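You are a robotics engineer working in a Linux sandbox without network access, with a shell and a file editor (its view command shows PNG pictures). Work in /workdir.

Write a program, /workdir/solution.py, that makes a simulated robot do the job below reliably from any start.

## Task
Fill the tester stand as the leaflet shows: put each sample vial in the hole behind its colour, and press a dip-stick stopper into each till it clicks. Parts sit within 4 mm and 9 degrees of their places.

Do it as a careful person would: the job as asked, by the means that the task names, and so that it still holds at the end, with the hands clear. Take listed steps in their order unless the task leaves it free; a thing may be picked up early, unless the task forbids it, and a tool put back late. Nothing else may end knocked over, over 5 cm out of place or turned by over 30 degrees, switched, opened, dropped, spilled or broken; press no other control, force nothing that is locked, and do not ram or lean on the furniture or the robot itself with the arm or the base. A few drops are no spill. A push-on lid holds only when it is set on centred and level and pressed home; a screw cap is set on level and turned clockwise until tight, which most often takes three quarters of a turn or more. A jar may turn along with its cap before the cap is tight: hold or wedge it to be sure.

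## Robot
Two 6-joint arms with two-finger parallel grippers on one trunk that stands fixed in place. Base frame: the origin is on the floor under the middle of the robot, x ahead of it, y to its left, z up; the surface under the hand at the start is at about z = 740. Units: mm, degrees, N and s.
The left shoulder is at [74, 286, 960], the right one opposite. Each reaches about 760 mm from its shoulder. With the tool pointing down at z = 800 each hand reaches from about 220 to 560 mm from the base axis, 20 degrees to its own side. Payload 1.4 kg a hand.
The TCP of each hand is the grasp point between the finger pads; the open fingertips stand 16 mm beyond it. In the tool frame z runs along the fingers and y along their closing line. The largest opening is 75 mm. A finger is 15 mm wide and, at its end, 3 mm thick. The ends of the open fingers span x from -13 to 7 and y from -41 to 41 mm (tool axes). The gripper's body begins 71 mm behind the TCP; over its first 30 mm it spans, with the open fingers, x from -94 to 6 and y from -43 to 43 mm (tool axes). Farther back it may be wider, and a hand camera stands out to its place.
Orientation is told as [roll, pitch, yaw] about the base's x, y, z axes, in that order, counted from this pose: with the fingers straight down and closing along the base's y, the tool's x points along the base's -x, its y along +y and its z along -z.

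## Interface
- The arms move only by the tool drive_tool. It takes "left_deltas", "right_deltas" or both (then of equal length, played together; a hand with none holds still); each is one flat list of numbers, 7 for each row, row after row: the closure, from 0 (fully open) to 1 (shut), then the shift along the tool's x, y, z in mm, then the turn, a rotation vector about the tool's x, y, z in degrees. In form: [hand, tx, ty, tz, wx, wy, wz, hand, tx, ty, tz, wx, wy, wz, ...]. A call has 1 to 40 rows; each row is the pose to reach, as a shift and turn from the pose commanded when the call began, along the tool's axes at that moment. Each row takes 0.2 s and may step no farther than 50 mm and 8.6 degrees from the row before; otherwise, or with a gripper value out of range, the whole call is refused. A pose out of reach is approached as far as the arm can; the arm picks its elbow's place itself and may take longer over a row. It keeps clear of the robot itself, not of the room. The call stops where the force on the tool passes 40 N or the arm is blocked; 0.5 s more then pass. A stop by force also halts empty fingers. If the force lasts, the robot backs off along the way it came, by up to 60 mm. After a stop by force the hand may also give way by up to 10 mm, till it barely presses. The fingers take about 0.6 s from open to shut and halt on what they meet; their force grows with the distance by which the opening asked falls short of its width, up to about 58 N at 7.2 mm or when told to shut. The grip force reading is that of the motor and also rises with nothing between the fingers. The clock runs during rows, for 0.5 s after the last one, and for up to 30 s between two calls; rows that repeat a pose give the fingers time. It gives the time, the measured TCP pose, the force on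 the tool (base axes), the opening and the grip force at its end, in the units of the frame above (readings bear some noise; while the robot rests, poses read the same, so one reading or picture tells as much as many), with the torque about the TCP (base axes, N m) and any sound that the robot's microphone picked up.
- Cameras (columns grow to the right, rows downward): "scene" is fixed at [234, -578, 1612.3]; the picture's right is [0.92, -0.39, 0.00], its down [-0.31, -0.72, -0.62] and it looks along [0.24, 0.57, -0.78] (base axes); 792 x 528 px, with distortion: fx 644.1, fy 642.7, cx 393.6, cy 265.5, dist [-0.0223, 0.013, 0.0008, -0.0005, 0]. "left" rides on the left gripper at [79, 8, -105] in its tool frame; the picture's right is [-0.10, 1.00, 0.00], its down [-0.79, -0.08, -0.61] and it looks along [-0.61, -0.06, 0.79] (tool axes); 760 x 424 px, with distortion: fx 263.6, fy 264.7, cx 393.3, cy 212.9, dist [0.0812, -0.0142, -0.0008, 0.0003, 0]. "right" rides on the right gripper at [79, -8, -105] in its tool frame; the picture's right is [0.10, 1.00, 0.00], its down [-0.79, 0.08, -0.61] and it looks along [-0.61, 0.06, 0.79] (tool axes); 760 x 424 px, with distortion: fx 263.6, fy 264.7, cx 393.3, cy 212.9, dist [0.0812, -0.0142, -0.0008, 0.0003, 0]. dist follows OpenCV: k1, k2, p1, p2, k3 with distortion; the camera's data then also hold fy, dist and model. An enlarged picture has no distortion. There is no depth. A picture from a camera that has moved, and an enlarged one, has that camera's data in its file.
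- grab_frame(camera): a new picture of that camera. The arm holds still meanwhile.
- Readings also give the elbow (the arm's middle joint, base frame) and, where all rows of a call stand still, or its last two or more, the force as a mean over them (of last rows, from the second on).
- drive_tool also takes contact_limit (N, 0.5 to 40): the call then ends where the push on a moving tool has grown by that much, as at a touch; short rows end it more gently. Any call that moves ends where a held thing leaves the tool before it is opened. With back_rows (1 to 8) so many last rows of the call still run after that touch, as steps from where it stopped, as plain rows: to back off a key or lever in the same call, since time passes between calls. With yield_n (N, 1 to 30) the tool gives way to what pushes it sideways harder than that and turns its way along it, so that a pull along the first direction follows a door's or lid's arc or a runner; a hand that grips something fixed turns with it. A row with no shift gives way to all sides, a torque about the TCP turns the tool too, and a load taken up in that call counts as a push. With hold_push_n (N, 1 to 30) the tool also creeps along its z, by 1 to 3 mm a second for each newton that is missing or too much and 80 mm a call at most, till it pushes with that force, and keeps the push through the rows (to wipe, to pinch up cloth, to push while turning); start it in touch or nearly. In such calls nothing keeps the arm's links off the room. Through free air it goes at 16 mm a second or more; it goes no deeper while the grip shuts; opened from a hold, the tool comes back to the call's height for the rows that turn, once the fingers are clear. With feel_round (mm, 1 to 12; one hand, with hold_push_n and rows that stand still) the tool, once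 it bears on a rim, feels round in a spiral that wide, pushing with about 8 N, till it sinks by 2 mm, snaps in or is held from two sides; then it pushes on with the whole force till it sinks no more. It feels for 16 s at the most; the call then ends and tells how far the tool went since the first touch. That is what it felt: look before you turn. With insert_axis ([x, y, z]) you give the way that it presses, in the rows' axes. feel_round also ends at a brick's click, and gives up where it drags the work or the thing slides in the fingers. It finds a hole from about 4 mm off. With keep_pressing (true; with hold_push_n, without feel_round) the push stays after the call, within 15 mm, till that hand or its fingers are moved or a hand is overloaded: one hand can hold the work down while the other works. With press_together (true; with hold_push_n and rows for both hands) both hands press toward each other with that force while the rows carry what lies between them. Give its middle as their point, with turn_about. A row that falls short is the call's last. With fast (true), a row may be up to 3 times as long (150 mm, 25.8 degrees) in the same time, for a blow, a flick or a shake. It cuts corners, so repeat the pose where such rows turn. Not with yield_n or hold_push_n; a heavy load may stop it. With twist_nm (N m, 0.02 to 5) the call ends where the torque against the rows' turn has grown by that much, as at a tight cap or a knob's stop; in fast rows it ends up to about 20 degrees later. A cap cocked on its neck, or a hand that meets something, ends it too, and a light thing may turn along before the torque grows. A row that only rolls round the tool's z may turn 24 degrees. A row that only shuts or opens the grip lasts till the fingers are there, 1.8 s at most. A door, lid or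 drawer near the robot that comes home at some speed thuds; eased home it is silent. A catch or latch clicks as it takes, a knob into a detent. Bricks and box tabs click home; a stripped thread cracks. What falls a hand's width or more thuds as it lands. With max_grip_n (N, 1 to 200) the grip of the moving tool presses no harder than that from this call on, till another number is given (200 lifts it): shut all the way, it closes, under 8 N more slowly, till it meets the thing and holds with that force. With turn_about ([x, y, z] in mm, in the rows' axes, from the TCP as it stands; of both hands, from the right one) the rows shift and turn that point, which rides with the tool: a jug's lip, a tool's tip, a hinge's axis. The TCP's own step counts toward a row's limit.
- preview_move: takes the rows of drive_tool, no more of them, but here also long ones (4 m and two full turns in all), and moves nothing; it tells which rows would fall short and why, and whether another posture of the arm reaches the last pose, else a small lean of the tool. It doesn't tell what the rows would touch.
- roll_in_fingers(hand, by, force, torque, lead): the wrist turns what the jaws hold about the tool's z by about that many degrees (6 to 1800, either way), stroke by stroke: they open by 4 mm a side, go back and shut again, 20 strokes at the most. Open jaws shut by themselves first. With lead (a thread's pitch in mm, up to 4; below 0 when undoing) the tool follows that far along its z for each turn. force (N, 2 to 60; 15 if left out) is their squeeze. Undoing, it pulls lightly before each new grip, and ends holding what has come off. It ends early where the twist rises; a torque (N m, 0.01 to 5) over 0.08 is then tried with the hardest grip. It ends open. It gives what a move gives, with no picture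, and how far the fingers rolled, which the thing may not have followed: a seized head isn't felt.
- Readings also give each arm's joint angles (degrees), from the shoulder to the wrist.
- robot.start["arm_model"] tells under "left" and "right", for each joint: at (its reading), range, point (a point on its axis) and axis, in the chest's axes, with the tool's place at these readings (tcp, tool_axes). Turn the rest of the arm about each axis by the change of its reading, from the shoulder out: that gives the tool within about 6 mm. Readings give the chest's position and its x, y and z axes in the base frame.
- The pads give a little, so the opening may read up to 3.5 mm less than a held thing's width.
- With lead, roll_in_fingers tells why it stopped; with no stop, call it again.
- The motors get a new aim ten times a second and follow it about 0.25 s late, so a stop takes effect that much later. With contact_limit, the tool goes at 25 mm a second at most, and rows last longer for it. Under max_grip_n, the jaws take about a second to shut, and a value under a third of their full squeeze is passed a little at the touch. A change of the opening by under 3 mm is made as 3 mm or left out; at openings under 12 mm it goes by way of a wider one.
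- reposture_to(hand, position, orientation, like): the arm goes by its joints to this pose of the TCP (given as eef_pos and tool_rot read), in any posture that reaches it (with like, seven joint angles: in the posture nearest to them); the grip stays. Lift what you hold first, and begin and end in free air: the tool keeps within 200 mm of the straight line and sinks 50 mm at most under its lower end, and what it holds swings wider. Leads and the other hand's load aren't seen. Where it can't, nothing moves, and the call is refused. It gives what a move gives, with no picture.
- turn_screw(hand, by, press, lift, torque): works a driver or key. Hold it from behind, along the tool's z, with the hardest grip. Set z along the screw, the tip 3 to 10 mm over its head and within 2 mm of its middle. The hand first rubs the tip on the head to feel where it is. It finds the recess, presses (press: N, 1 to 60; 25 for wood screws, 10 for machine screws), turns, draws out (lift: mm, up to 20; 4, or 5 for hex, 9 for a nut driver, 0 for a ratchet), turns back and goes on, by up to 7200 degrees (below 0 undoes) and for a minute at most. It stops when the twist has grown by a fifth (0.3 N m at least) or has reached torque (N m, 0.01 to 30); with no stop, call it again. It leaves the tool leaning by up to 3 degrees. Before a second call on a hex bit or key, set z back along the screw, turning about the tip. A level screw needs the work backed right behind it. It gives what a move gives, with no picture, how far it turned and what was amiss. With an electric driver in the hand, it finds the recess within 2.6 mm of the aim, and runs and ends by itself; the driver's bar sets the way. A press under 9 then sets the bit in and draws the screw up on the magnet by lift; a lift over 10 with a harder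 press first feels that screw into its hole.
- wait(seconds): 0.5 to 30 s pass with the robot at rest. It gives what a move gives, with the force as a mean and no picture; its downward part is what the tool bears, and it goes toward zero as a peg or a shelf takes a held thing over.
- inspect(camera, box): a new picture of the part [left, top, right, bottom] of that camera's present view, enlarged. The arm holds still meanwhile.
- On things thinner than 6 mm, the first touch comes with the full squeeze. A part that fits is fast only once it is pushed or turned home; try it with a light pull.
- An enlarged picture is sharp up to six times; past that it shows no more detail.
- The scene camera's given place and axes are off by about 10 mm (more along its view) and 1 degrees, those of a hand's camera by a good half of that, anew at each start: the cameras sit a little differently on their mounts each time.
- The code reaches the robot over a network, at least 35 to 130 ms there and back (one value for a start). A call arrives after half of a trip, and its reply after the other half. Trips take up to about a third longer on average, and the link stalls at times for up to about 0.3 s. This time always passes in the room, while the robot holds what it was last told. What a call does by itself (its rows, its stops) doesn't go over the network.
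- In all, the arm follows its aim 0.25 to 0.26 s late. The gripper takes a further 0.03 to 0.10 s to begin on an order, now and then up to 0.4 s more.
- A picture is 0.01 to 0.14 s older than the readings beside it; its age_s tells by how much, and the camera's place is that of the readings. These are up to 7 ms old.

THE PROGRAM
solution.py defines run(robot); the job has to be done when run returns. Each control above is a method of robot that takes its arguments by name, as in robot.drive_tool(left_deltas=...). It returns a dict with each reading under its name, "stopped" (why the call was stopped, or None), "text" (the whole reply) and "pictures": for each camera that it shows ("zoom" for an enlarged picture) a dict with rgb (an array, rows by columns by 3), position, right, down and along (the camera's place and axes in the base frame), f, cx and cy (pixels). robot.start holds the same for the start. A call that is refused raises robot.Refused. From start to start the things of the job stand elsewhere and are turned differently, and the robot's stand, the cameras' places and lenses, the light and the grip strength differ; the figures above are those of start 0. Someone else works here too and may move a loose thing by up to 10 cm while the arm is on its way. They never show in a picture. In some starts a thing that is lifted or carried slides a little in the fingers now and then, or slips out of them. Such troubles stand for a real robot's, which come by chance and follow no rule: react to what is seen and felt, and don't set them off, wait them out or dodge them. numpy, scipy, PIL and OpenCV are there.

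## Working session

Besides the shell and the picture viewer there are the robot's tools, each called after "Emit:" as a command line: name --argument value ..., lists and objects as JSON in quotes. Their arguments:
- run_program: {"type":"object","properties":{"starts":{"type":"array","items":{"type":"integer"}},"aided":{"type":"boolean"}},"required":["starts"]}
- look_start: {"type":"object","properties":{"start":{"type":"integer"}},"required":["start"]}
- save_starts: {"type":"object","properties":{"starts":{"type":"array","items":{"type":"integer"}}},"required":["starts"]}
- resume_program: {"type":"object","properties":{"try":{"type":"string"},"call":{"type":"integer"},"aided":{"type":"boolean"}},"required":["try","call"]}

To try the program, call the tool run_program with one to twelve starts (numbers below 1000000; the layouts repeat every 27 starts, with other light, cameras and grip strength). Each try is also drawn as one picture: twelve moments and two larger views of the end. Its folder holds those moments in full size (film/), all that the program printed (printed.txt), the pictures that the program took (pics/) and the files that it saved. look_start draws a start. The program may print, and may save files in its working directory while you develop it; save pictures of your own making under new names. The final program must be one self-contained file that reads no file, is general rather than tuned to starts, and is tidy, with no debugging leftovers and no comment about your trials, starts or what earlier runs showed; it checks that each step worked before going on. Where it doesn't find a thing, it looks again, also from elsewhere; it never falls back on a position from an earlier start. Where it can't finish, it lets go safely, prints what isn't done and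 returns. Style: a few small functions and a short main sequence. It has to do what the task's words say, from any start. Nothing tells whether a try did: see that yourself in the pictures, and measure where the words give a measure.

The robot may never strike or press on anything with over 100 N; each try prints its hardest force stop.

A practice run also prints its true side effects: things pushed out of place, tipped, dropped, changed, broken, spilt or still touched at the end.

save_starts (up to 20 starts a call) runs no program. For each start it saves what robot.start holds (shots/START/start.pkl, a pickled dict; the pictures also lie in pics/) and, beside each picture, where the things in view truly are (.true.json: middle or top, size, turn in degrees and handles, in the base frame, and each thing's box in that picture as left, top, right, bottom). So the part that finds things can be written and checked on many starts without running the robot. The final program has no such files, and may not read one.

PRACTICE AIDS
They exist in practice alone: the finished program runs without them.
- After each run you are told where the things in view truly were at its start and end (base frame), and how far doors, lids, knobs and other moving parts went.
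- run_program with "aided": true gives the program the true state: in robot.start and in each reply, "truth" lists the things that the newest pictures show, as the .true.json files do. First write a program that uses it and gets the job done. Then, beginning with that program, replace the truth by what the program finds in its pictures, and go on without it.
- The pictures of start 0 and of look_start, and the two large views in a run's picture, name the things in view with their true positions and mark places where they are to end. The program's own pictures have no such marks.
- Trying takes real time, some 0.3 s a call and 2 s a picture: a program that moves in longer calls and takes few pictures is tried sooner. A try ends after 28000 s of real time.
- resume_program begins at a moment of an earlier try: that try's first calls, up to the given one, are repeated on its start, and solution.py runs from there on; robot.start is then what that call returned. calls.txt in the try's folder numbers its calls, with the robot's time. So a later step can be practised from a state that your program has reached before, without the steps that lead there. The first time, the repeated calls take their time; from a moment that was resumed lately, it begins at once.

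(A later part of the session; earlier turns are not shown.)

```bash
cd /workdir && cp solution.py solution_056.py && rm -rf src_056 && cp -r src src_056 && sed -n 1,420p solution.py
```

```text
"""Fill the tester stand: each vial behind its colour, then a stopper pressed into each.

Poses are 4 x 4 matrices in mm. The hand cameras measure the stand, the blocks and the
held part against their known shapes, and every move is made relative to that.
"""
from contextlib import contextmanager, suppress
from dataclasses import dataclass
from functools import cached_property
from types import SimpleNamespace

import cv2
import numpy as np
from numpy.linalg import inv, norm
from scipy.ndimage import gaussian_filter1d
from scipy.optimize import least_squares, linear_sum_assignment
from scipy.spatial.transform import Rotation

TABLE = 740.0
COLOURS = ("pink", "green", "yellow", "purple", "orange", "blue")
PAINT = {
    "pink": (220, 112, 155), "green": (45, 145, 78), "yellow": (228, 200, 45),
    "purple": (128, 72, 165), "orange": (240, 125, 42), "blue": (48, 110, 195),
    "wood": (175, 135, 85), "marble": (135, 162, 140), "grey": (170, 170, 170),
    "white": (225, 225, 225), "dark": (12, 12, 12),
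}
# hue, spread of the hue, least and most saturation
SHADES = {
    "pink": (336, 16, 0.3, 1), "green": (140, 22, 0.42, 1), "yellow": (51, 9, 0.55, 1),
    "purple": (276, 20, 0.3, 1), "orange": (23, 9, 0.66, 1), "blue": (214, 16, 0.42, 1),
    "wood": (33, 11, 0.3, 0.72), "marble": (135, 40, 0.08, 0.38),
}
RADIUS = 7.0                      # of a vial and of a stopper's head
VIAL_LENGTH = 46.0
BAND = (21.4, 38.5)               # a vial's coloured band, above its foot
HEAD = 11.0                       # height of a stopper's head
STEM = 38.0                       # plug and dip stick below the head
TIP = np.array([6.3, 0.0, 15.7])  # lowest corner of the leaning fingers, tool frame
PINCH = np.array([-1.5, 0, 12])   # where the pads meet a vial that lies on something
STIFFNESS = [8e4] * 4 + [1e4] * 3  # of the joints, N mm per radian
WRIST = np.array([-44.0, 0.0, -240.0])
MOST_LEAN = 44.0                  # beyond it the hand's camera comes too low
STEEPEST = 57                     # the hand's body allows no smaller angle to a vial that lies flat
SIDE = 385.0                      # the hands stay this near the middle, clear of walls
CLEAR = 878.0                     # fingertip height at which a held part passes over everything
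AJAR = 30.0                       # opening that fits round one part and between its neighbours
DOWN = np.diag([-1.0, 1.0, -1.0])
AXES = np.eye(3)
UP = AXES[2]


class Trouble(Exception):
    """A step did not work."""


# ---------------------------------------------------------------- geometry

def frame(place=(0, 0, 0), axes=AXES):
    pose = np.eye(4)
    pose[:3, :3], pose[:3, 3] = axes, place
    return pose


def turn(degrees):
    return cv2.Rodrigues(np.radians(np.asarray(degrees, float)))[0]


def turn_of(axes):
    return Rotation.from_matrix(axes).as_rotvec(degrees=True)


def turn_about(point, degrees):
    axes = turn(degrees)
    return frame(point - axes @ point, axes)


def apply(pose, points):
    return np.asarray(points, float) @ pose[:3, :3].T + pose[:3, 3]


def raised(pose, height):
    return frame(UP * height) @ pose


def heading(vector):
    return np.degrees(np.arctan2(vector[1], vector[0]))


def righting(pose):
    """The turn that sets a pose's z axis upright."""
    axis = np.cross(pose[:3, 2], UP)
    return axis / (norm(axis) + 1e-9) * np.degrees(np.arccos(np.clip(pose[2, 2], -1, 1)))


def lattice(*ticks):
    return np.stack(np.meshgrid(*ticks), -1).reshape(-1, len(ticks))


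def gap(start, end):
    """The shift (mm) and the turn (degrees) from one pose to another."""
    return norm(end[:3, 3] - start[:3, 3]), norm(turn_of(end[:3, :3] @ start[:3, :3].T))


def between(start, end, share):
    axes = turn(share * turn_of(end[:3, :3] @ start[:3, :3].T)) @ start[:3, :3]
    return frame(start[:3, 3] + share * (end[:3, 3] - start[:3, 3]), axes)


# ---------------------------------------------------------------- pictures

def camera_pose(picture):
    axes = np.c_[picture["right"], picture["down"], picture["along"]]
    return frame(picture["position"], Rotation.from_matrix(axes).as_matrix())


def colour_cast(picture):
    """The tint that the camera gives to the grey table."""
    pixels = picture["rgb"][20:150, 150:600].reshape(-1, 3) + 1.0
    light = pixels.mean(1)
    pixels = pixels[(light >= np.percentile(light, 15)) & (light <= np.percentile(light, 60))]
    return np.median(pixels / pixels.mean(1, keepdims=True), 0)


def sample(image, pixels):
    pixels = np.asarray(pixels, np.float32)
    if pixels.ndim == 2:
        return sample(image, pixels[None])[0]
    return cv2.remap(image, pixels, None, cv2.INTER_LINEAR)


def doubled(x, y):
    """A direction at twice its angle, so that opposite ones become alike."""
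    return np.stack([x * x - y * y, 2 * x * y], -1)


class View:
    """A picture, the camera's pose, and which pixels the fingers leave free."""

    def __init__(self, picture, cast, camera, hand, opening):
        self.rgb = (picture["rgb"] / cast).astype(np.float32)
        self.camera, self.hand = camera, hand
        self.focus = np.array([picture["f"], picture.get("fy", picture["f"])])
        self.centre = np.array([picture["cx"], picture["cy"]])
        self.distortion = picture.get("dist", np.zeros(5))
        self.free = np.zeros(self.rgb.shape[:2], np.float32)
        self.free[4:-4, 4:-4] = 1
        finger = np.array([[8, -1, 17], [-6, -1, 17], [8, 4, 17], [8, 30, -71], [-90, -1, -71]])
        for side in (-1, 1):
            self.hide(apply(hand, (finger + [0, opening / 2, 0]) * [1, side, 1]))
        self.masks = {}
        self.hsv = cv2.split(cv2.cvtColor(cv2.GaussianBlur(self.rgb, (0, 0), 0.8), cv2.COLOR_RGB2HSV))

    def project(self, points):
        local = apply(inv(self.camera), points)
        x, y = np.moveaxis(local[..., :2] / np.maximum(local[..., 2:], 1), -1, 0)
        k1, k2, p1, p2 = self.distortion[:4]
        r2 = np.minimum(x * x + y * y, 4)
        gain = 1 + k1 * r2 + k2 * r2 * r2
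        bent = [x * gain + 2 * p1 * x * y + p2 * (r2 + 2 * x * x),
                y * gain + p1 * (r2 + 2 * y * y) + 2 * p2 * x * y]
        return np.stack(bent, -1) * self.focus + self.centre

    def hide(self, corners):
        cv2.fillConvexPoly(self.free, cv2.convexHull(self.project(corners).astype(np.int32)), 0)

    def eye(self, pose):
        """The camera's place in a thing's own frame."""
        return apply(inv(pose), self.camera[:3, 3])

    @cached_property
    def grain(self):
        """At each pixel, the doubled direction across the edge that runs there."""
        light = np.log(cv2.GaussianBlur(self.rgb, (0, 0), 0.9) + 20)
        slopes = doubled(*np.gradient(light, axis=(1, 0))).mean(2)
        slopes = cv2.GaussianBlur(slopes, (0, 0), 1.2)
        return slopes / (norm(slopes, axis=2, keepdims=True) + 0.012 ** 2) * self.free[..., None]

    def mask(self, shade):
        if shade not in self.masks:
            hue, saturation, value = self.hsv
            bright = np.percentile(value[::4, ::4], 80)
            if shade == "dark":
                mask = value < 0.25 * bright
            elif shade == "white":
                mask = (saturation < 0.25) & (value > 0.35 * bright)
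            elif shade == "band":
                mask = np.max([self.mask(colour) for colour in COLOURS], 0)
            else:
                middle, spread, least, most = SHADES[shade]
                mask = ((abs((hue - middle + 180) % 360 - 180) < spread) & (saturation > least)
                        & (saturation <= most) & (value > 0.15 * bright))
            self.masks[shade] = mask * self.free
        return self.masks[shade]


# ---------------------------------------------------------------- edges and their fit
# An edge point is a row of: place, tangent, outward direction, expected change of tint.

def tint(rgb):
    rgb = np.asarray(rgb, float) + 6
    total = rgb.sum(-1, keepdims=True)
    return np.concatenate([rgb / total, np.log(total)], -1)


def contrast(inner, outer):
    step = tint(PAINT[inner]) - tint(PAINT[outer])
    step *= [0, 0, 0, 1] if "dark" in (inner, outer) else [1, 1, 1, 0]
    return step / (step @ step)


def line(start, end, outward, change, spacing=3.0):
    way = np.subtract(end, start, dtype=float)
    length = norm(way)
    steps = np.linspace(0.6 * spacing, length - 0.6 * spacing, max(2, int(length / spacing)))
    return [np.concatenate([start + way * s / length, way / length, outward, change]) for s in steps]


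def arc(centre, radius, towards, rise, change, count=10):
    """The part of a level circle on the side given; rise 0 points outward, +-1 up or down."""
    edges = []
    for angle in np.radians(heading(towards) + np.linspace(-65, 65, count)):
        out = np.array([np.cos(angle), np.sin(angle), 0])
        edges.append(np.concatenate([centre + radius * out, [-out[1], out[0], 0],
                                     UP * rise if rise else out, change]))
    return edges


def flanks(foot, radius, height, eye, change):
    """Both sides of an upright cylinder's outline."""
    sight = (eye - foot)[:2]
    edges = []
    for side in (-1, 1):
        angle = np.radians(heading(sight)) + side * np.arccos(min(1, radius / norm(sight)))
        out = np.array([np.cos(angle), np.sin(angle), 0])
        edges += line(foot + radius * out, foot + radius * out + UP * height, out, change, 1.3)
    return edges


def box_outline(size, eye, change):
    """A box's outline, but for the edges of faces seen too flat to show their colour."""
    half = np.array(size) / 2
    sight = eye - UP * half[2]
    edges = []
    for k, i, j in ((0, 1, 2), (1, 2, 0), (2, 0, 1)):
        for a, b in ((-1, -1), (-1, 1), (1, -1), (1, 1)):
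            hidden, shown = sorted([a * sight[i] - half[i], b * sight[j] - half[j]])
            if hidden < 0 and shown > 0.2 * norm(sight):
                out = a * AXES[i] + b * AXES[j]
                middle = UP * half[2] + out * half
                edges += line(middle - half * AXES[k], middle + half * AXES[k], out, change)
    return edges


def band_edges(foot, eye, colour):
    low, high = foot + UP * BAND[0], foot + UP * BAND[1]
    change = contrast(colour, "grey")
    return (flanks(low, RADIUS + 0.2, BAND[1] - BAND[0], eye, change)
            + arc(low, RADIUS + 0.2, eye - foot, -1, change) + arc(high, RADIUS + 0.2, eye - foot, 1, change))


def band(colour):
    return lambda eye: band_edges(np.zeros(3), eye, colour)


def glass(eye):
    """A vial's flanks and mouth, which have no colour of their own."""
    mouth = [arc(UP * VIAL_LENGTH, RADIUS, side * eye, 1, [], 20) for side in (-1, 1)]
    return flanks(np.zeros(3), RADIUS, VIAL_LENGTH, eye, []) + mouth[0] + mouth[1]


def head_edges(foot, eye):
    change = contrast("white", "wood")
    return (flanks(foot, RADIUS, HEAD, eye, change) + arc(foot, RADIUS, eye - foot, -1, change)
            + arc(foot + UP * HEAD, RADIUS, foot - eye, 1, change))


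def unhidden(edges, eye, posts):
    """The edge points that none of the upright parts, given by their tops, hides."""
    edges = np.array(edges)
    sight = eye - edges[:, :3]
    flat = (sight[:, :2] ** 2).sum(1)
    keep = np.ones(len(edges), bool)
    for top in posts:
        away = top[:2] - edges[:, :2]
        share = (away * sight[:, :2]).sum(1) / flat
        miss = norm(away - share[:, None] * sight[:, :2], axis=1)
        entry = share - np.sqrt(np.maximum((RADIUS + 1) ** 2 - miss ** 2, 0) / flat)
        keep &= ~((miss < RADIUS + 1) & (entry > 0) & (edges[:, 2] + entry * sight[:, 2] < top[2] + 1))
    return edges[keep]


def outline(view, pose, edges):
    """For each edge point: its place, its pixel and its outward normal in the picture."""
    points = apply(pose, edges[:, :3])
    pixels = view.project(points)
    along, outward = (view.project(points + 0.1 * edges[:, k:k + 3] @ pose[:3, :3].T) - pixels for k in (3, 6))
    along /= norm(along, axis=1, keepdims=True) + 1e-9
    normal = along[:, ::-1] * [1, -1]
    return points, pixels, normal * np.sign((outward * normal).sum(1))[:, None]


def sweep(view, pose, model, shifts):
    """For each of many shifts of a small model: how well edges of any colour run along its own."""
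    _, pixels, normal = outline(view, pose, np.array(model(view.eye(pose))))
    moves = view.project(pose[:3, 3] + shifts) - view.project(pose[:3, 3])
    return (sample(view.grain, pixels + moves[:, None]) * doubled(*normal.T)).sum(2).mean(1)


def find_edges(view, pose, edges, span):
    """For each edge point: its place, its normal in the picture and the way to the real edge."""
    points, pixels, normal = outline(view, pose, edges)
    steps = np.arange(-int(2 * span) - 10, int(2 * span) + 11) / 2
    across = pixels[:, None] + normal[:, None] * steps[:, None]
    profile = np.mean([sample(view.rgb, across + normal[:, None, ::-1] * [k, -k]) for k in range(-2, 3)], 0)
    rows = np.arange(len(edges))

    def fall(values):
        return -8 * gaussian_filter1d(values.sum(2), 2, axis=1, order=1, mode="nearest")

    # The tint, which shading leaves alone, picks the edge; the plain colours then place it.
    drop = fall(tint(profile) * edges[:, None, 9:])
    peak = (drop >= np.roll(drop, 1, 1)) & (drop > np.roll(drop, -1, 1)) & (drop > 0.22)
    peak &= (abs(steps) <= span) & (sample(view.free, across) > 0.5)
    best = np.where(peak, np.minimum(drop, 1) * np.exp(-0.5 * (steps / span) ** 2), -abs(steps)).argmax(1)
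    found = peak[rows, best]
    drop = fall(profile * (profile[rows, best - 5] - profile[rows, best + 5])[:, None])
    best = np.where(abs(steps - steps[best, None]) <= 1.5, drop, -np.inf).argmax(1)
    a, b, c = (drop[rows, best + k] for k in (-1, 0, 1))
    offset = steps[best] + np.clip(0.25 * (a - c) / np.minimum(a - 2 * b + c, -1e-9), -0.5, 0.5)
    return points, normal, offset, found


def fit(view, pose, model, leeway, spans=(6, 6, 3, 3, 1.5, 1), axes=AXES):
    """Move a pose till the model's edges lie on the picture's; also gives the share that do.

    leeway: how far it may plausibly shift along (mm) and turn about (degrees) the axes.
    """
    prior, moved = np.diag(1 / np.square(np.array(leeway, float))), np.zeros(6)
    edges = np.array(model(view.eye(pose)))
    for span in spans:
        scale = view.focus[0] / np.median(norm(edges[:, :3] - view.eye(pose), axis=1))
        span = max(span * scale, 2.5)
        points, normal, offset, found = find_edges(view, pose, edges, span)
        if found.sum() < 10:
            return pose, 0.0
        pixels, pivot = view.project(points), points[found].mean(0)
        ways = list(axes.T) + [np.radians(np.cross(axis, points - pivot)) for axis in axes.T]
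        slope = np.stack([100 * ((view.project(points + way / 100) - pixels) * normal).sum(1) for way in ways], 1)
        step = np.zeros(6)
        for noise in np.maximum(span * np.array([1, 0.7, 0.5, 0.35, 0.25, 0.25]), 0.6):
            weight = found / (1 + ((offset - slope @ step) / noise) ** 2) ** 2 / min(noise, 2) ** 2
            weight *= min(1, 40 / found.sum())
            step = np.linalg.solve(slope.T @ (slope * weight[:, None]) + prior,
                                   slope.T @ (weight * offset) - prior @ moved)
        moved += step
        pose = frame(axes @ step[:3]) @ turn_about(pivot, axes @ step[3:]) @ pose
    close = found & (abs(offset - slope @ step) < max(1.2, 0.6 * scale))
    return pose, close.sum() / max((sample(view.free, pixels) > 0.5).sum(), min(60, 0.5 * len(edges)))


def search(view, marks, middle, reach, yaws, count=5, cell=3.0):
    """The poses on the table where most marks (x, y, z, shade, weight) meet their shade."""
    pad, size = int(130 / cell), 2 * int(reach / cell) + 1
    ticks = (np.arange(size + 2 * pad) - pad - size // 2) * cell
    grid = np.dstack([*np.meshgrid(ticks, ticks, indexing="ij"), np.zeros((len(ticks),) * 2)]) + middle
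    pixels = {z: view.project(grid + UP * z) for z in {mark[2] for mark in marks}}
    maps = {(z, shade): cv2.GaussianBlur(sample(view.mask(shade), pixels[z]), (0, 0), 0.8)
            for z, shade in {mark[2:4] for mark in marks}}
    turns = [turn(UP * yaw) for yaw in yaws]
    scores = np.zeros((len(turns), size, size), np.float32)
    for score, axes in zip(scores, turns):
        cells = np.round(np.array([mark[:2] for mark in marks]) @ axes[:2, :2].T / cell).astype(int) + pad
        for (i, j), mark in zip(cells, marks):
            score += mark[4] * maps[mark[2:4]][i:i + size, j:j + size]
    best, poses, apart = scores.max(0), [], min(12, size // 8)
    for _ in range(count):
        i, j = np.unravel_index(best.argmax(), best.shape)
        poses.append(frame(grid[i + pad, j + pad], turns[scores[:, i, j].argmax()]))
        best[max(0, i - apart):i + apart + 1, max(0, j - apart):j + apart + 1] = -np.inf
    return poses


# ---------------------------------------------------------------- the things on the table

def ring(radius, height):
    return [turn(UP * angle) @ [radius, 0, height] for angle in range(0, 360, 30)]


@dataclass
class Part:
    """A part in the fingers, with its pose in the hand."""
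    colour: str
    pose: np.ndarray


class Vial(Part):
    """Heights count from its foot."""
    name, shade = "vial", "band"
    top, middle, grasp, end, seat = VIAL_LENGTH, 32.0, 34.0, 0.0, 0.0
    steps = ((56, 9), (35, 4), (26, 2))    # heights over the seat, and the miss allowed at each
    hull = ring(RADIUS + 0.5, 0) + ring(RADIUS + 0.5, VIAL_LENGTH)
    doubt = 3.0                            # a shift of its end that calls for more looks
    trust = 0.7                            # the share of a smaller one that is believed
    proud = 7.0                            # stopping higher over its seat, it has not gone in

    def measure(self, view):
        """Its pose in the hand, from its coloured band."""
        starts = [view.hand @ turn_about(PINCH, AXES[1] * tilt) @ self.pose @ frame(-UP * slide)
                  for tilt in (0, 15, -15, 30, -30, 42) for slide in (0, 6, 12, -6)]
        fits = [fit(view, start, band(self.colour), (4, 2, 4, 1, 6, 1), (3, 3, 1.5, 1, 0.5), view.hand[:3, :3])
                for start in starts]
        pose, quality = max(fits, key=lambda found: min(found[1], 0.9))
        return inv(view.hand) @ pose if quality > 0.6 else self.pose


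class Stopper(Part):
    """Heights count from the underside of its head."""
    name, shade = "stopper", "white"
    top, middle, grasp, end, seat = HEAD, 6.0, 1.5, -STEM, VIAL_LENGTH
    steps = ((59, 9), (46, 2), (28, 4), (13, 1.5))
    hull = ring(RADIUS + 0.5, -3) + ring(RADIUS + 0.5, HEAD) + ring(1, -STEM)
```

Emit:
run_program --starts '[152351,767601,740224,123896,426136,160783,975321,751439,104844,219333,395293,109734]'

```text
start 152351: the program ran to its end; ended at 503 s after 444 calls; force stops 0; side effects: none; picture: runs/056_start152351/film.png
truly, at the start (base frame, mm): marble tester stand middle [440.0, -88.0, 753.0], turned -145.0 degrees; pink sample vial middle [572.0, 131.0, 768.0], turned -95.0 degrees; green sample vial middle [531.0, 96.0, 768.0], turned -95.0 degrees; yellow sample vial middle [576.0, 168.0, 768.0], turned -95.0 degrees; purple sample vial middle [538.0, 172.0, 768.0], turned -95.0 degrees; orange sample vial middle [569.0, 93.0, 768.0], turned -95.0 degrees; blue sample vial middle [535.0, 134.0, 768.0], turned -95.0 degrees; dip-stick stopper middle [370.0, -225.0, 772.0], turned -80.0 degrees; dip-stick stopper middle [376.0, -263.0, 772.0], turned -80.0 degrees; dip-stick stopper middle [383.0, -300.0, 772.0], turned -80.0 degrees; dip-stick stopper middle [407.0, -219.0, 772.0], turned -80.0 degrees; dip-stick stopper middle [414.0, -256.0, 772.0], turned -80.0 degrees; dip-stick stopper middle [420.0, -294.0, 772.0], turned -80.0 degrees; stopper block middle [395.0, -260.0, 763.0], turned -80.0 degrees; blue roll-on bottle middle [445.0, -398.0, 773.0], turned -90.0 degrees; red roll-on bottle middle [505.0, -398.0, 773.0], turned -90.0 degrees
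truly, at the end (base frame, mm): marble tester stand middle [440.0, -88.0, 753.0], turned -145.0 degrees; pink sample vial middle [516.0, -47.0, 771.0], turned -114.0 degrees; green sample vial middle [488.0, -66.0, 771.0], turned -112.0 degrees; yellow sample vial middle [460.0, -85.0, 771.0], turned -124.0 degrees; purple sample vial middle [432.0, -105.0, 771.0], turned -127.0 degrees; orange sample vial middle [405.0, -124.0, 771.0], turned -123.0 degrees; blue sample vial middle [377.0, -144.0, 771.0], turned -127.0 degrees; dip-stick stopper middle [516.0, -47.0, 781.0], turned -65.0 degrees; dip-stick stopper middle [488.0, -66.0, 781.0], turned -59.0 degrees; dip-stick stopper middle [460.0, -85.0, 781.0], turned -53.0 degrees; dip-stick stopper middle [432.0, -105.0, 781.0], turned -67.0 degrees; dip-stick stopper middle [405.0, -124.0, 781.0], turned -60.0 degrees; dip-stick stopper middle [377.0, -144.0, 781.0], turned -55.0 degrees; stopper block middle [394.0, -259.0, 763.0], turned -80.0 degrees; blue roll-on bottle middle [445.0, -398.0, 773.0], turned -90.0 degrees; purple roll-on bottle middle [445.0, -454.0, 773.0], turned -90.0 degrees

start 767601: the program ran to its end; ended at 525 s after 438 calls; force stops 0; side effects: none; picture: runs/056_start767601/film.png
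truly, at the start (base frame, mm): marble tester stand middle [561.0, 58.0, 753.0], turned -17.0 degrees; pink sample vial middle [533.0, 255.0, 768.0], turned -68.0 degrees; green sample vial middle [512.0, 206.0, 768.0], turned -68.0 degrees; yellow sample vial middle [519.0, 291.0, 768.0], turned -68.0 degrees; purple sample vial middle [484.0, 277.0, 768.0], turned -68.0 degrees; orange sample vial middle [547.0, 220.0, 768.0], turned -68.0 degrees; blue sample vial middle [498.0, 241.0, 768.0], turned -68.0 degrees; dip-stick stopper middle [505.0, -89.0, 772.0], turned -97.0 degrees; dip-stick stopper middle [501.0, -127.0, 772.0], turned -97.0 degrees; dip-stick stopper middle [496.0, -164.0, 772.0], turned -97.0 degrees; dip-stick stopper middle [543.0, -93.0, 772.0], turned -97.0 degrees; dip-stick stopper middle [538.0, -131.0, 772.0], turned -97.0 degrees; dip-stick stopper middle [534.0, -169.0, 772.0], turned -97.0 degrees; yellow roll-on bottle middle [545.0, -410.0, 773.0], turned -90.0 degrees; purple roll-on bottle middle [545.0, -354.0, 773.0], turned -90.0 degrees; blue roll-on bottle middle [545.0, -298.0, 773.0], turned -90.0 degrees
truly, at the end (base frame, mm): marble tester stand middle [561.0, 58.0, 753.0], turned -17.0 degrees; pink sample vial middle [483.0, 93.0, 771.0], turned -90.0 degrees; green sample vial middle [515.0, 82.0, 771.0], turned -82.0 degrees; yellow sample vial middle [548.0, 73.0, 771.0], turned -93.0 degrees; purple sample vial middle [580.0, 63.0, 771.0], turned -91.0 degrees; orange sample vial middle [612.0, 53.0, 771.0], turned -83.0 degrees; blue sample vial middle [645.0, 42.0, 771.0], turned -84.0 degrees; dip-stick stopper middle [645.0, 42.0, 781.0], turned -79.0 degrees; dip-stick stopper middle [612.0, 53.0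, 781.0], turned -76.0 degrees; dip-stick stopper middle [548.0, 73.0, 781.0], turned -77.0 degrees; dip-stick stopper middle [580.0, 63.0, 781.0], turned -82.0 degrees; dip-stick stopper middle [483.0, 93.0, 781.0], turned -74.0 degrees; dip-stick stopper middle [515.0, 82.0, 781.0], turned -73.0 degrees; purple roll-on bottle middle [545.0, -354.0, 773.0], turned -90.0 degrees; yellow roll-on bottle middle [545.0, -410.0, 773.0], turned -90.0 degrees; blue roll-on bottle middle [545.0, -298.0, 773.0], turned -90.0 degrees

start 740224: the program ran to its end; ended at 502 s after 414 calls; force stops 0; side effects: none; picture: runs/056_start740224/film.png
truly, at the start (base frame, mm): marble tester stand middle [492.0, -64.0, 753.0], turned -83.0 degrees; pink sample vial middle [509.0, 146.0, 768.0], turned -78.0 degrees; green sample vial middle [480.0, 101.0, 768.0], turned -78.0 degrees; yellow sample vial middle [501.0, 183.0, 768.0], turned -78.0 degrees; purple sample vial middle [464.0, 175.0, 768.0], turned -78.0 degrees; orange sample vial middle [517.0, 109.0, 768.0], turned -78.0 degrees; blue sample vial middle [472.0, 138.0, 768.0], turned -78.0 degrees; dip-stick stopper middle [442.0, -214.0, 772.0], turned -99.0 degrees; dip-stick stopper middle [437.0, -252.0, 772.0], turned -99.0 degrees; dip-stick stopper middle [431.0, -289.0, 772.0], turned -99.0 degrees; dip-stick stopper middle [480.0, -220.0, 772.0], turned -99.0 degrees; dip-stick stopper middle [474.0, -257.0, 772.0], turned -99.0 degrees; dip-stick stopper middle [468.0, -295.0, 772.0], turned -99.0 degrees; yellow roll-on bottle middle [445.0, -510.0, 773.0], turned -90.0 degrees; purple roll-on bottle middle [445.0, -454.0, 773.0], turned -90.0 degrees; blue roll-on bottle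 middle [445.0, -398.0, 773.0], turned -90.0 degrees
truly, at the end (base frame, mm): marble tester stand middle [492.0, -64.0, 753.0], turned -83.0 degrees; pink sample vial middle [491.0, 21.0, 771.0], turned -92.0 degrees; green sample vial middle [496.0, -12.0, 771.0], turned -87.0 degrees; yellow sample vial middle [499.0, -47.0, 771.0], turned -102.0 degrees; purple sample vial middle [504.0, -79.0, 771.0], turned -100.0 degrees; orange sample vial middle [507.0, -113.0, 771.0], turned -99.0 degrees; blue sample vial middle [511.0, -147.0, 771.0], turned -100.0 degrees; dip-stick stopper middle [499.0, -47.0, 781.0], turned -81.0 degrees; dip-stick stopper middle [496.0, -12.0, 781.0], turned -71.0 degrees; dip-stick stopper middle [491.0, 21.0, 781.0], turned -64.0 degrees; dip-stick stopper middle [511.0, -147.0, 781.0], turned -91.0 degrees; dip-stick stopper middle [507.0, -113.0, 781.0], turned -81.0 degrees; dip-stick stopper middle [504.0, -79.0, 781.0], turned -73.0 degrees; blue roll-on bottle middle [445.0, -398.0, 773.0], turned -90.0 degrees; purple roll-on bottle middle [445.0, -454.0, 773.0], turned -90.0 degrees; stopper block middle [455.0, -254.0, 763.0], turned -99.0 degrees

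start 123896: the program ran to its end; ended at 602 s after 483 calls; force stops 0; side effects: none; picture: runs/056_start123896/film.png
truly, at the start (base frame, mm): marble tester stand middle [530.0, 13.0, 753.0], turned -109.0 degrees; pink sample vial middle [398.0, 152.0, 768.0], turned -62.0 degrees; green sample vial middle [382.0, 100.0, 768.0], turned -62.0 degrees; yellow sample vial middle [380.0, 185.0, 768.0], turned -62.0 degrees; purple sample vial middle [346.0, 167.0, 768.0], turned -62.0 degrees; orange sample vial middle [416.0, 118.0, 768.0], turned -62.0 degrees; blue sample vial middle [364.0, 134.0, 768.0], turned -62.0 degrees; dip-stick stopper middle [530.0, -158.0, 772.0], turned -77.0 degrees; dip-stick stopper middle [538.0, -195.0, 772.0], turned -77.0 degrees; dip-stick stopper middle [534.0, -256.0, 772.0], turned 33.0 degrees; dip-stick stopper middle [567.0, -149.0, 772.0], turned -77.0 degrees; dip-stick stopper middle [576.0, -186.0, 772.0], turned -77.0 degrees; dip-stick stopper middle [584.0, -224.0, 772.0], turned -77.0 degrees; vial block middle [381.0, 143.0, 748.0], turned -62.0 degrees; blue roll-on bottle middle [445.0, -348.0, 773.0], turned -90.0 degrees; red roll-on bottle middle [505.0, -348.0, 773.0], turned -90.0 degrees
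truly, at the end (base frame, mm): marble tester stand middle [530.0, 13.0, 753.0], turned -109.0 degrees; pink sample vial middle [566.0, 89.0, 771.0], turned -61.0 degrees; green sample vial middle [555.0, 57.0, 771.0], turned -56.0 degrees; yellow sample vial middle [545.0, 25.0, 771.0], turned -70.0 degrees; purple sample vial middle [534.0, -7.0, 771.0], turned -70.0 degrees; orange sample vial middle [523.0, -39.0, 771.0], turned -71.0 degrees; blue sample vial middle [512.0, -71.0, 771.0], turned -70.0 degrees; dip-stick stopper middle [523.0, -39.0, 781.0], turned -65.0 degrees; dip-stick stopper middle [534.0, -7.0, 781.0], turned -56.0 degrees; dip-stick stopper middle [512.0, -71.0, 781.0], turned 26.0 degrees; dip-stick stopper middle [545.0, 25.0, 781.0], turned -58.0 degrees; dip-stick stopper middle [555.0, 57.0, 781.0], turned -52.0 degrees; dip-stick stopper middle [566.0, 89.0, 781.0], turned -47.0 degrees; blue roll-on bottle middle [445.0, -348.0, 773.0], turned -90.0 degrees; purple roll-on bottle middle [445.0, -404.0, 773.0], turned -90.0 degrees; yellow roll-on bottle middle [445.0, -460.0, 773.0], turned -90.0 degrees

start 426136: the program ran to its end; ended at 510 s after 412 calls; force stops 0; side effects: none; picture: runs/056_start426136/film.png
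truly, at the start (base frame, mm): marble tester stand middle [432.0, -15.0, 753.0], turned -124.0 degrees; pink sample vial middle [572.0, 232.0, 768.0], turned -94.0 degrees; green sample vial middle [532.0, 196.0, 768.0], turned -94.0 degrees; yellow sample vial middle [575.0, 270.0, 768.0], turned -94.0 degrees; purple sample vial middle [537.0, 272.0, 768.0], turned -94.0 degrees; orange sample vial middle [570.0, 194.0, 768.0], turned -94.0 degrees; blue sample vial middle [534.0, 234.0, 768.0], turned -94.0 degrees; dip-stick stopper middle [431.0, -205.0, 772.0], turned -81.0 degrees; dip-stick stopper middle [437.0, -242.0, 772.0], turned -81.0 degrees; dip-stick stopper middle [443.0, -280.0, 772.0], turned -81.0 degrees; dip-stick stopper middle [468.0, -199.0, 772.0], turned -81.0 degrees; dip-stick stopper middle [474.0, -236.0, 772.0], turned -81.0 degrees; dip-stick stopper middle [480.0, -274.0, 772.0], turned -81.0 degrees; yellow roll-on bottle middle [445.0, -460.0, 773.0], turned -90.0 degrees; purple roll-on bottle middle [445.0, -404.0, 773.0], turned -90.0 degrees; blue roll-on bottle middle [445.0, -348.0, 773.0], turned -90.0 degrees
truly, at the end (base frame, mm): marble tester stand middle [432.0, -15.0, 753.0], turned -124.0 degrees; pink sample vial middle [487.0, 51.0, 771.0], turned -102.0 degrees; green sample vial middle [468.0, 23.0, 771.0], turned -115.0 degrees; yellow sample vial middle [449.0, -6.0, 771.0], turned -131.0 degrees; purple sample vial middle [431.0, -34.0, 771.0], turned -133.0 degrees; orange sample vial middle [411.0, -62.0, 771.0], turned -128.0 degrees; blue sample vial middle [393.0, -90.0, 771.0], turned -135.0 degrees; dip-stick stopper middle [449.0, -6.0, 781.0], turned -59.0 degrees; dip-stick stopper middle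 [487.0, 51.0, 781.0], turned -51.0 degrees; dip-stick stopper middle [468.0, 23.0, 781.0], turned -43.0 degrees; dip-stick stopper middle [393.0, -90.0, 781.0], turned -63.0 degrees; dip-stick stopper middle [431.0, -34.0, 781.0], turned -55.0 degrees; dip-stick stopper middle [411.0, -62.0, 781.0], turned -52.0 degrees; blue roll-on bottle middle [445.0, -348.0, 773.0], turned -90.0 degrees; purple roll-on bottle middle [445.0, -404.0, 773.0], turned -90.0 degrees; yellow roll-on bottle middle [445.0, -460.0, 773.0], turned -90.0 degrees

start 160783: the program ran to its end; ended at 510 s after 408 calls; force stops 0; side effects: none; picture: runs/056_start160783/film.png
truly, at the start (base frame, mm): marble tester stand middle [511.0, -42.0, 753.0], turned -80.0 degrees; pink sample vial middle [544.0, 182.0, 768.0], turned -103.0 degrees; green sample vial middle [498.0, 154.0, 768.0], turned -103.0 degrees; yellow sample vial middle [553.0, 219.0, 768.0], turned -103.0 degrees; purple sample vial middle [516.0, 228.0, 768.0], turned -103.0 degrees; orange sample vial middle [535.0, 145.0, 768.0], turned -103.0 degrees; blue sample vial middle [507.0, 191.0, 768.0], turned -103.0 degrees; dip-stick stopper middle [391.0, -211.0, 772.0], turned -72.0 degrees; dip-stick stopper middle [403.0, -247.0, 772.0], turned -72.0 degrees; dip-stick stopper middle [415.0, -284.0, 772.0], turned -72.0 degrees; dip-stick stopper middle [428.0, -200.0, 772.0], turned -72.0 degrees; dip-stick stopper middle [439.0, -236.0, 772.0], turned -72.0 degrees; dip-stick stopper middle [451.0, -272.0, 772.0], turned -72.0 degrees; stopper block middle [421.0, -242.0, 763.0], turned -72.0 degrees; blue roll-on bottle middle [495.0, -398.0, 773.0], turned -90.0 degrees; red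 roll-on bottle middle [555.0, -398.0, 773.0], turned -90.0 degrees
truly, at the end (base frame, mm): marble tester stand middle [511.0, -42.0, 753.0], turned -80.0 degrees; pink sample vial middle [506.0, 44.0, 771.0], turned -121.0 degrees; green sample vial middle [512.0, 11.0, 771.0], turned -117.0 degrees; yellow sample vial middle [518.0, -23.0, 771.0], turned -131.0 degrees; purple sample vial middle [524.0, -56.0, 771.0], turned -148.0 degrees; orange sample vial middle [529.0, -91.0, 771.0], turned -125.0 degrees; blue sample vial middle [535.0, -123.0, 771.0], turned -131.0 degrees; dip-stick stopper middle [506.0, 44.0, 781.0], turned -50.0 degrees; dip-stick stopper middle [512.0, 11.0, 781.0], turned -47.0 degrees; dip-stick stopper middle [518.0, -23.0, 781.0], turned -45.0 degrees; dip-stick stopper middle [524.0, -56.0, 781.0], turned -60.0 degrees; dip-stick stopper middle [529.0, -91.0, 781.0], turned -59.0 degrees; dip-stick stopper middle [535.0, -123.0, 781.0], turned -56.0 degrees; stopper block middle [420.0, -241.0, 763.0], turned -72.0 degrees; blue roll-on bottle middle [495.0, -398.0, 773.0], turned -90.0 degrees; purple roll-on bottle middle [495.0, -454.0, 773.0], turned -90.0 degrees

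start 975321: the program ran to its end; ended at 559 s after 434 calls; force stops 0; side effects: none; picture: runs/056_start975321/film.png
truly, at the start (base frame, mm): marble tester stand middle [492.0, -86.0, 753.0], turned 161.0 degrees; pink sample vial middle [511.0, 185.0, 768.0], turned -60.0 degrees; green sample vial middle [497.0, 133.0, 768.0], turned -60.0 degrees; yellow sample vial middle [492.0, 218.0, 768.0], turned -60.0 degrees; purple sample vial middle [459.0, 199.0, 768.0], turned -60.0 degrees; orange sample vial middle [530.0, 152.0, 768.0], turned -60.0 degrees; blue sample vial middle [478.0, 166.0, 768.0], turned -60.0 degrees; dip-stick stopper middle [404.0, -239.0, 772.0], turned -67.0 degrees; dip-stick stopper middle [419.0, -274.0, 772.0], turned -67.0 degrees; dip-stick stopper middle [434.0, -309.0, 772.0], turned -67.0 degrees; dip-stick stopper middle [439.0, -224.0, 772.0], turned -67.0 degrees; dip-stick stopper middle [454.0, -259.0, 772.0], turned -67.0 degrees; dip-stick stopper middle [469.0, -294.0, 772.0], turned -67.0 degrees; purple roll-on bottle middle [445.0, -454.0, 773.0], turned -90.0 degrees; yellow roll-on bottle middle [445.0, -510.0, 773.0], turned -90.0 degrees; blue roll-on bottle middle [445.0, -398.0, 773.0], turned -90.0 degrees
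truly, at the end (base frame, mm): marble tester stand middle [473.0, -67.0, 753.0], turned 162.0 degrees; pink sample vial middle [550.0, -103.0, 771.0], turned -83.0 degrees; green sample vial middle [518.0, -92.0, 771.0], turned -83.0 degrees; yellow sample vial middle [485.0, -81.0, 771.0], turned -92.0 degrees; purple sample vial middle [453.0, -71.0, 771.0], turned -91.0 degrees; orange sample vial middle [421.0, -60.0, 771.0], turned -88.0 degrees; blue sample vial middle [388.0, -50.0, 771.0], turned -89.0 degrees; dip-stick stopper middle [550.0, -103.0, 781.0], turned -55.0 degrees; dip-stick stopper middle [518.0, -92.0, 781.0], turned -47.0 degrees; dip-stick stopper middle [485.0, -81.0, 781.0], turned -38.0 degrees; dip-stick stopper middle [453.0, -71.0, 781.0], turned -47.0 degrees; dip-stick stopper middle [421.0, -60.0, 781.0], turned -39.0 degrees; dip-stick stopper middle [388.0, -50.0, 781.0], turned -30.0 degrees; blue roll-on bottle middle [445.0, -398.0, 773.0], turned -90.0 degrees; stopper block middle [436.0, -265.0, 763.0], turned -67.0 degrees; purple roll-on bottle middle [445.0, -454.0, 773.0], turned -90.0 degrees

start 751439: the program ran to its end; ended at 510 s after 422 calls; force stops 0; side effects: none; picture: runs/056_start751439/film.png
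truly, at the start (base frame, mm): marble tester stand middle [518.0, 64.0, 753.0], turned -27.0 degrees; pink sample vial middle [605.0, 252.0, 768.0], turned -99.0 degrees; green sample vial middle [562.0, 220.0, 768.0], turned -99.0 degrees; yellow sample vial middle [611.0, 290.0, 768.0], turned -99.0 degrees; purple sample vial middle [573.0, 295.0, 768.0], turned -99.0 degrees; orange sample vial middle [599.0, 214.0, 768.0], turned -99.0 degrees; blue sample vial middle [567.0, 258.0, 768.0], turned -99.0 degrees; dip-stick stopper middle [521.0, -64.0, 772.0], turned -106.0 degrees; dip-stick stopper middle [511.0, -101.0, 772.0], turned -106.0 degrees; dip-stick stopper middle [500.0, -137.0, 772.0], turned -106.0 degrees; dip-stick stopper middle [558.0, -75.0, 772.0], turned -106.0 degrees; dip-stick stopper middle [547.0, -112.0, 772.0], turned -106.0 degrees; dip-stick stopper middle [536.0, -148.0, 772.0], turned -106.0 degrees; yellow roll-on bottle middle [545.0, -410.0, 773.0], turned -90.0 degrees; purple roll-on bottle middle [545.0, -354.0, 773.0], turned -90.0 degrees; blue roll-on bottle middle [545.0, -298.0, 773.0], turned -90.0 degrees
truly, at the end (base frame, mm): marble tester stand middle [518.0, 64.0, 753.0], turned -27.0 degrees; pink sample vial middle [447.0, 112.0, 771.0], turned -122.0 degrees; green sample vial middle [477.0, 97.0, 771.0], turned -116.0 degrees; yellow sample vial middle [507.0, 81.0, 771.0], turned -124.0 degrees; purple sample vial middle [537.0, 65.0, 771.0], turned -137.0 degrees; orange sample vial middle [567.0, 49.0, 771.0], turned -116.0 degrees; blue sample vial middle [597.0, 34.0, 771.0], turned -120.0 degrees; dip-stick stopper middle [507.0, 81.0, 781.0], turned -93.0 degrees; dip-stick stopper middle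 [567.0, 49.0, 781.0], turned -95.0 degrees; dip-stick stopper middle [597.0, 34.0, 781.0], turned -94.0 degrees; dip-stick stopper middle [447.0, 112.0, 781.0], turned -84.0 degrees; dip-stick stopper middle [477.0, 97.0, 781.0], turned -75.0 degrees; dip-stick stopper middle [537.0, 65.0, 781.0], turned -86.0 degrees; purple roll-on bottle middle [545.0, -354.0, 773.0], turned -90.0 degrees; blue roll-on bottle middle [545.0, -298.0, 773.0], turned -90.0 degrees; yellow roll-on bottle middle [545.0, -410.0, 773.0], turned -90.0 degrees

start 104844: the program ran to its end; ended at 478 s after 406 calls; force stops 0; side effects: none; picture: runs/056_start104844/film.png
truly, at the start (base frame, mm): marble tester stand middle [545.0, -69.0, 753.0], turned 22.0 degrees; pink sample vial middle [534.0, 103.0, 768.0], turned -92.0 degrees; green sample vial middle [495.0, 66.0, 768.0], turned -92.0 degrees; yellow sample vial middle [535.0, 141.0, 768.0], turned -92.0 degrees; purple sample vial middle [497.0, 142.0, 768.0], turned -92.0 degrees; orange sample vial middle [533.0, 65.0, 768.0], turned -92.0 degrees; blue sample vial middle [496.0, 104.0, 768.0], turned -92.0 degrees; dip-stick stopper middle [545.0, -193.0, 772.0], turned -82.0 degrees; dip-stick stopper middle [550.0, -231.0, 772.0], turned -82.0 degrees; dip-stick stopper middle [555.0, -269.0, 772.0], turned -82.0 degrees; dip-stick stopper middle [583.0, -188.0, 772.0], turned -82.0 degrees; dip-stick stopper middle [588.0, -226.0, 772.0], turned -82.0 degrees; dip-stick stopper middle [593.0, -263.0, 772.0], turned -82.0 degrees; stopper block middle [569.0, -228.0, 763.0], turned -82.0 degrees; vial block middle [515.0, 103.0, 748.0], turned -92.0 degrees; blue roll-on bottle middle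 [495.0, -448.0, 773.0], turned -90.0 degrees
truly, at the end (base frame, mm): marble tester stand middle [545.0, -69.0, 753.0], turned 22.0 degrees; pink sample vial middle [463.0, -92.0, 771.0], turned -113.0 degrees; green sample vial middle [494.0, -79.0, 771.0], turned -104.0 degrees; yellow sample vial middle [525.0, -66.0, 771.0], turned -114.0 degrees; purple sample vial middle [556.0, -53.0, 771.0], turned -107.0 degrees; orange sample vial middle [588.0, -41.0, 771.0], turned -99.0 degrees; blue sample vial middle [621.0, -27.0, 771.0], turned -112.0 degrees; dip-stick stopper middle [588.0, -41.0, 781.0], turned -69.0 degrees; dip-stick stopper middle [621.0, -27.0, 781.0], turned -64.0 degrees; dip-stick stopper middle [556.0, -53.0, 781.0], turned -59.0 degrees; dip-stick stopper middle [494.0, -79.0, 781.0], turned -67.0 degrees; dip-stick stopper middle [525.0, -66.0, 781.0], turned -65.0 degrees; dip-stick stopper middle [463.0, -92.0, 781.0], turned -59.0 degrees; blue roll-on bottle middle [495.0, -448.0, 773.0], turned -90.0 degrees; purple roll-on bottle middle [495.0, -504.0, 773.0], turned -90.0 degrees; red roll-on bottle middle [555.0, -448.0, 773.0], turned -90.0 degrees

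start 219333: the program ran to its end; ended at 560 s after 460 calls; force stops 0; side effects: none; picture: runs/056_start219333/film.png
truly, at the start (base frame, mm): marble tester stand middle [571.0, 41.0, 753.0], turned 26.0 degrees; pink sample vial middle [482.0, 190.0, 768.0], turned -91.0 degrees; green sample vial middle [443.0, 153.0, 768.0], turned -91.0 degrees; yellow sample vial middle [483.0, 228.0, 768.0], turned -91.0 degrees; purple sample vial middle [445.0, 229.0, 768.0], turned -91.0 degrees; orange sample vial middle [481.0, 152.0, 768.0], turned -91.0 degrees; blue sample vial middle [444.0, 191.0, 768.0], turned -91.0 degrees; dip-stick stopper middle [496.0, -188.0, 772.0], turned -66.0 degrees; dip-stick stopper middle [511.0, -222.0, 772.0], turned -66.0 degrees; dip-stick stopper middle [526.0, -257.0, 772.0], turned -66.0 degrees; dip-stick stopper middle [530.0, -172.0, 772.0], turned -66.0 degrees; dip-stick stopper middle [546.0, -207.0, 772.0], turned -66.0 degrees; dip-stick stopper middle [561.0, -242.0, 772.0], turned -66.0 degrees; yellow roll-on bottle middle [445.0, -460.0, 773.0], turned -90.0 degrees; purple roll-on bottle middle [445.0, -404.0, 773.0], turned -90.0 degrees; blue roll-on bottle middle [445.0, -348.0, 773.0], turned -90.0 degrees
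truly, at the end (base frame, mm): marble tester stand middle [553.0, 38.0, 753.0], turned 27.0 degrees; pink sample vial middle [472.0, 8.0, 771.0], turned -110.0 degrees; green sample vial middle [502.0, 24.0, 771.0], turned -100.0 degrees; yellow sample vial middle [533.0, 39.0, 771.0], turned -109.0 degrees; purple sample vial middle [563.0, 54.0, 771.0], turned -104.0 degrees; orange sample vial middle [594.0, 69.0, 771.0], turned -96.0 degrees; blue sample vial middle [624.0, 85.0, 771.0], turned -95.0 degrees; dip-stick stopper middle [624.0, 85.0, 781.0], turned -35.0 degrees; dip-stick stopper middle [594.0, 69.0, 781.0], turned -41.0 degrees; dip-stick stopper middle [563.0, 54.0, 781.0], turned -36.0 degrees; dip-stick stopper middle [533.0, 39.0, 781.0], turned -44.0 degrees; dip-stick stopper middle [502.0, 24.0, 781.0], turned -40.0 degrees; dip-stick stopper middle [472.0, 8.0, 781.0], turned -35.0 degrees; blue roll-on bottle middle [445.0, -348.0, 773.0], turned -90.0 degrees; purple roll-on bottle middle [445.0, -404.0, 773.0], turned -90.0 degrees; yellow roll-on bottle middle [445.0, -460.0, 773.0], turned -90.0 degrees

start 395293: the program ran to its end; ended at 1711 s after 1271 calls; force stops 0; side effects: none; picture: runs/056_start395293/film.png
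truly, at the start (base frame, mm): marble tester stand middle [530.0, -57.0, 753.0], turned -12.0 degrees; pink sample vial middle [590.0, 117.0, 768.0], turned -70.0 degrees; green sample vial middle [567.0, 68.0, 768.0], turned -70.0 degrees; yellow sample vial middle [576.0, 152.0, 768.0], turned -70.0 degrees; purple sample vial middle [541.0, 139.0, 768.0], turned -70.0 degrees; orange sample vial middle [603.0, 81.0, 768.0], turned -70.0 degrees; blue sample vial middle [554.0, 104.0, 768.0], turned -70.0 degrees; dip-stick stopper middle [461.0, -207.0, 772.0], turned -85.0 degrees; dip-stick stopper middle [465.0, -245.0, 772.0], turned -85.0 degrees; dip-stick stopper middle [468.0, -283.0, 772.0], turned -85.0 degrees; dip-stick stopper middle [499.0, -204.0, 772.0], turned -85.0 degrees; dip-stick stopper middle [503.0, -242.0, 772.0], turned -85.0 degrees; dip-stick stopper middle [506.0, -280.0, 772.0], turned -85.0 degrees; stopper block middle [484.0, -244.0, 763.0], turned -85.0 degrees; blue roll-on bottle middle [545.0, -398.0, 773.0], turned -90.0 degrees; red roll-on bottle middle [605.0, -398.0, 773.0], turned -90.0 degrees
truly, at the end (base frame, mm): marble tester stand middle [528.0, -59.0, 753.0], turned -12.0 degrees; pink sample vial middle [447.0, -32.0, 771.0], turned -66.0 degrees; green sample vial middle [480.0, -39.0, 771.0], turned -83.0 degrees; yellow sample vial middle [513.0, -46.0, 771.0], turned -92.0 degrees; purple sample vial middle [514.0, -83.0, 773.0], turned 120.0 degrees; orange sample vial middle [580.0, -59.0, 771.0], turned -80.0 degrees; blue sample vial middle [614.0, -66.0, 771.0], turned -84.0 degrees; dip-stick stopper middle [513.0, -46.0, 781.0], turned -72.0 degrees; dip-stick stopper middle [580.0, -59.0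, 781.0], turned -69.0 degrees; dip-stick stopper middle [614.0, -66.0, 781.0], turned -65.0 degrees; dip-stick stopper middle [498.0, -203.0, 772.0], turned -86.0 degrees; dip-stick stopper middle [447.0, -32.0, 781.0], turned -59.0 degrees; dip-stick stopper middle [480.0, -39.0, 781.0], turned -55.0 degrees; stopper block middle [482.0, -242.0, 763.0], turned -86.0 degrees; blue roll-on bottle middle [545.0, -398.0, 773.0], turned -90.0 degrees; purple roll-on bottle middle [545.0, -454.0, 773.0], turned -90.0 degrees
The stopper for purple is not in yet: the stopper did not click.
The stopper for purple is not in yet: something is in the way.
The stopper for purple is not in yet: the stopper did not click.
The stopper for purple is not in yet: the stopper did not click.
The stopper for purple is not in yet: the stopper did not click.
Not done: no stopper is in place for purple.

start 109734: the program ran to its end; ended at 576 s after 482 calls; force stops 0; side effects: none; picture: runs/056_start109734/film.png
truly, at the start (base frame, mm): marble tester stand middle [678.0, 77.0, 753.0], turned -22.0 degrees; pink sample vial middle [579.0, 272.0, 768.0], turned -96.0 degrees; green sample vial middle [537.0, 239.0, 768.0], turned -96.0 degrees; yellow sample vial middle [583.0, 310.0, 768.0], turned -96.0 degrees; purple sample vial middle [545.0, 314.0, 768.0], turned -96.0 degrees; orange sample vial middle [575.0, 235.0, 768.0], turned -96.0 degrees; blue sample vial middle [541.0, 276.0, 768.0], turned -96.0 degrees; dip-stick stopper middle [519.0, -71.0, 772.0], turned -110.0 degrees; dip-stick stopper middle [506.0, -107.0, 772.0], turned -110.0 degrees; dip-stick stopper middle [493.0, -143.0, 772.0], turned -110.0 degrees; dip-stick stopper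 middle [554.0, -84.0, 772.0], turned -110.0 degrees; dip-stick stopper middle [542.0, -120.0, 772.0], turned -110.0 degrees; dip-stick stopper middle [529.0, -156.0, 772.0], turned -110.0 degrees; yellow roll-on bottle middle [595.0, -410.0, 773.0], turned -90.0 degrees; purple roll-on bottle middle [595.0, -354.0, 773.0], turned -90.0 degrees; blue roll-on bottle middle [595.0, -298.0, 773.0], turned -90.0 degrees
truly, at the end (base frame, mm): marble tester stand middle [673.0, 100.0, 753.0], turned -21.0 degrees; pink sample vial middle [596.0, 140.0, 771.0], turned -110.0 degrees; green sample vial middle [629.0, 127.0, 771.0], turned -105.0 degrees; yellow sample vial middle [660.0, 115.0, 771.0], turned -129.0 degrees; purple sample vial middle [692.0, 104.0, 771.0], turned -115.0 degrees; orange sample vial middle [723.0, 92.0, 771.0], turned -106.0 degrees; blue sample vial middle [756.0, 79.0, 771.0], turned -115.0 degrees; dip-stick stopper middle [756.0, 79.0, 781.0], turned -88.0 degrees; dip-stick stopper middle [723.0, 92.0, 781.0], turned -84.0 degrees; dip-stick stopper middle [692.0, 104.0, 781.0], turned -81.0 degrees; dip-stick stopper middle [660.0, 115.0, 781.0], turned -89.0 degrees; dip-stick stopper middle [629.0, 127.0, 781.0], turned -85.0 degrees; dip-stick stopper middle [596.0, 140.0, 781.0], turned -80.0 degrees; vial block middle [559.0, 275.0, 748.0], turned -96.0 degrees; purple roll-on bottle middle [595.0, -354.0, 773.0], turned -90.0 degrees; yellow roll-on bottle middle [595.0, -410.0, 773.0], turned -90.0 degrees
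```

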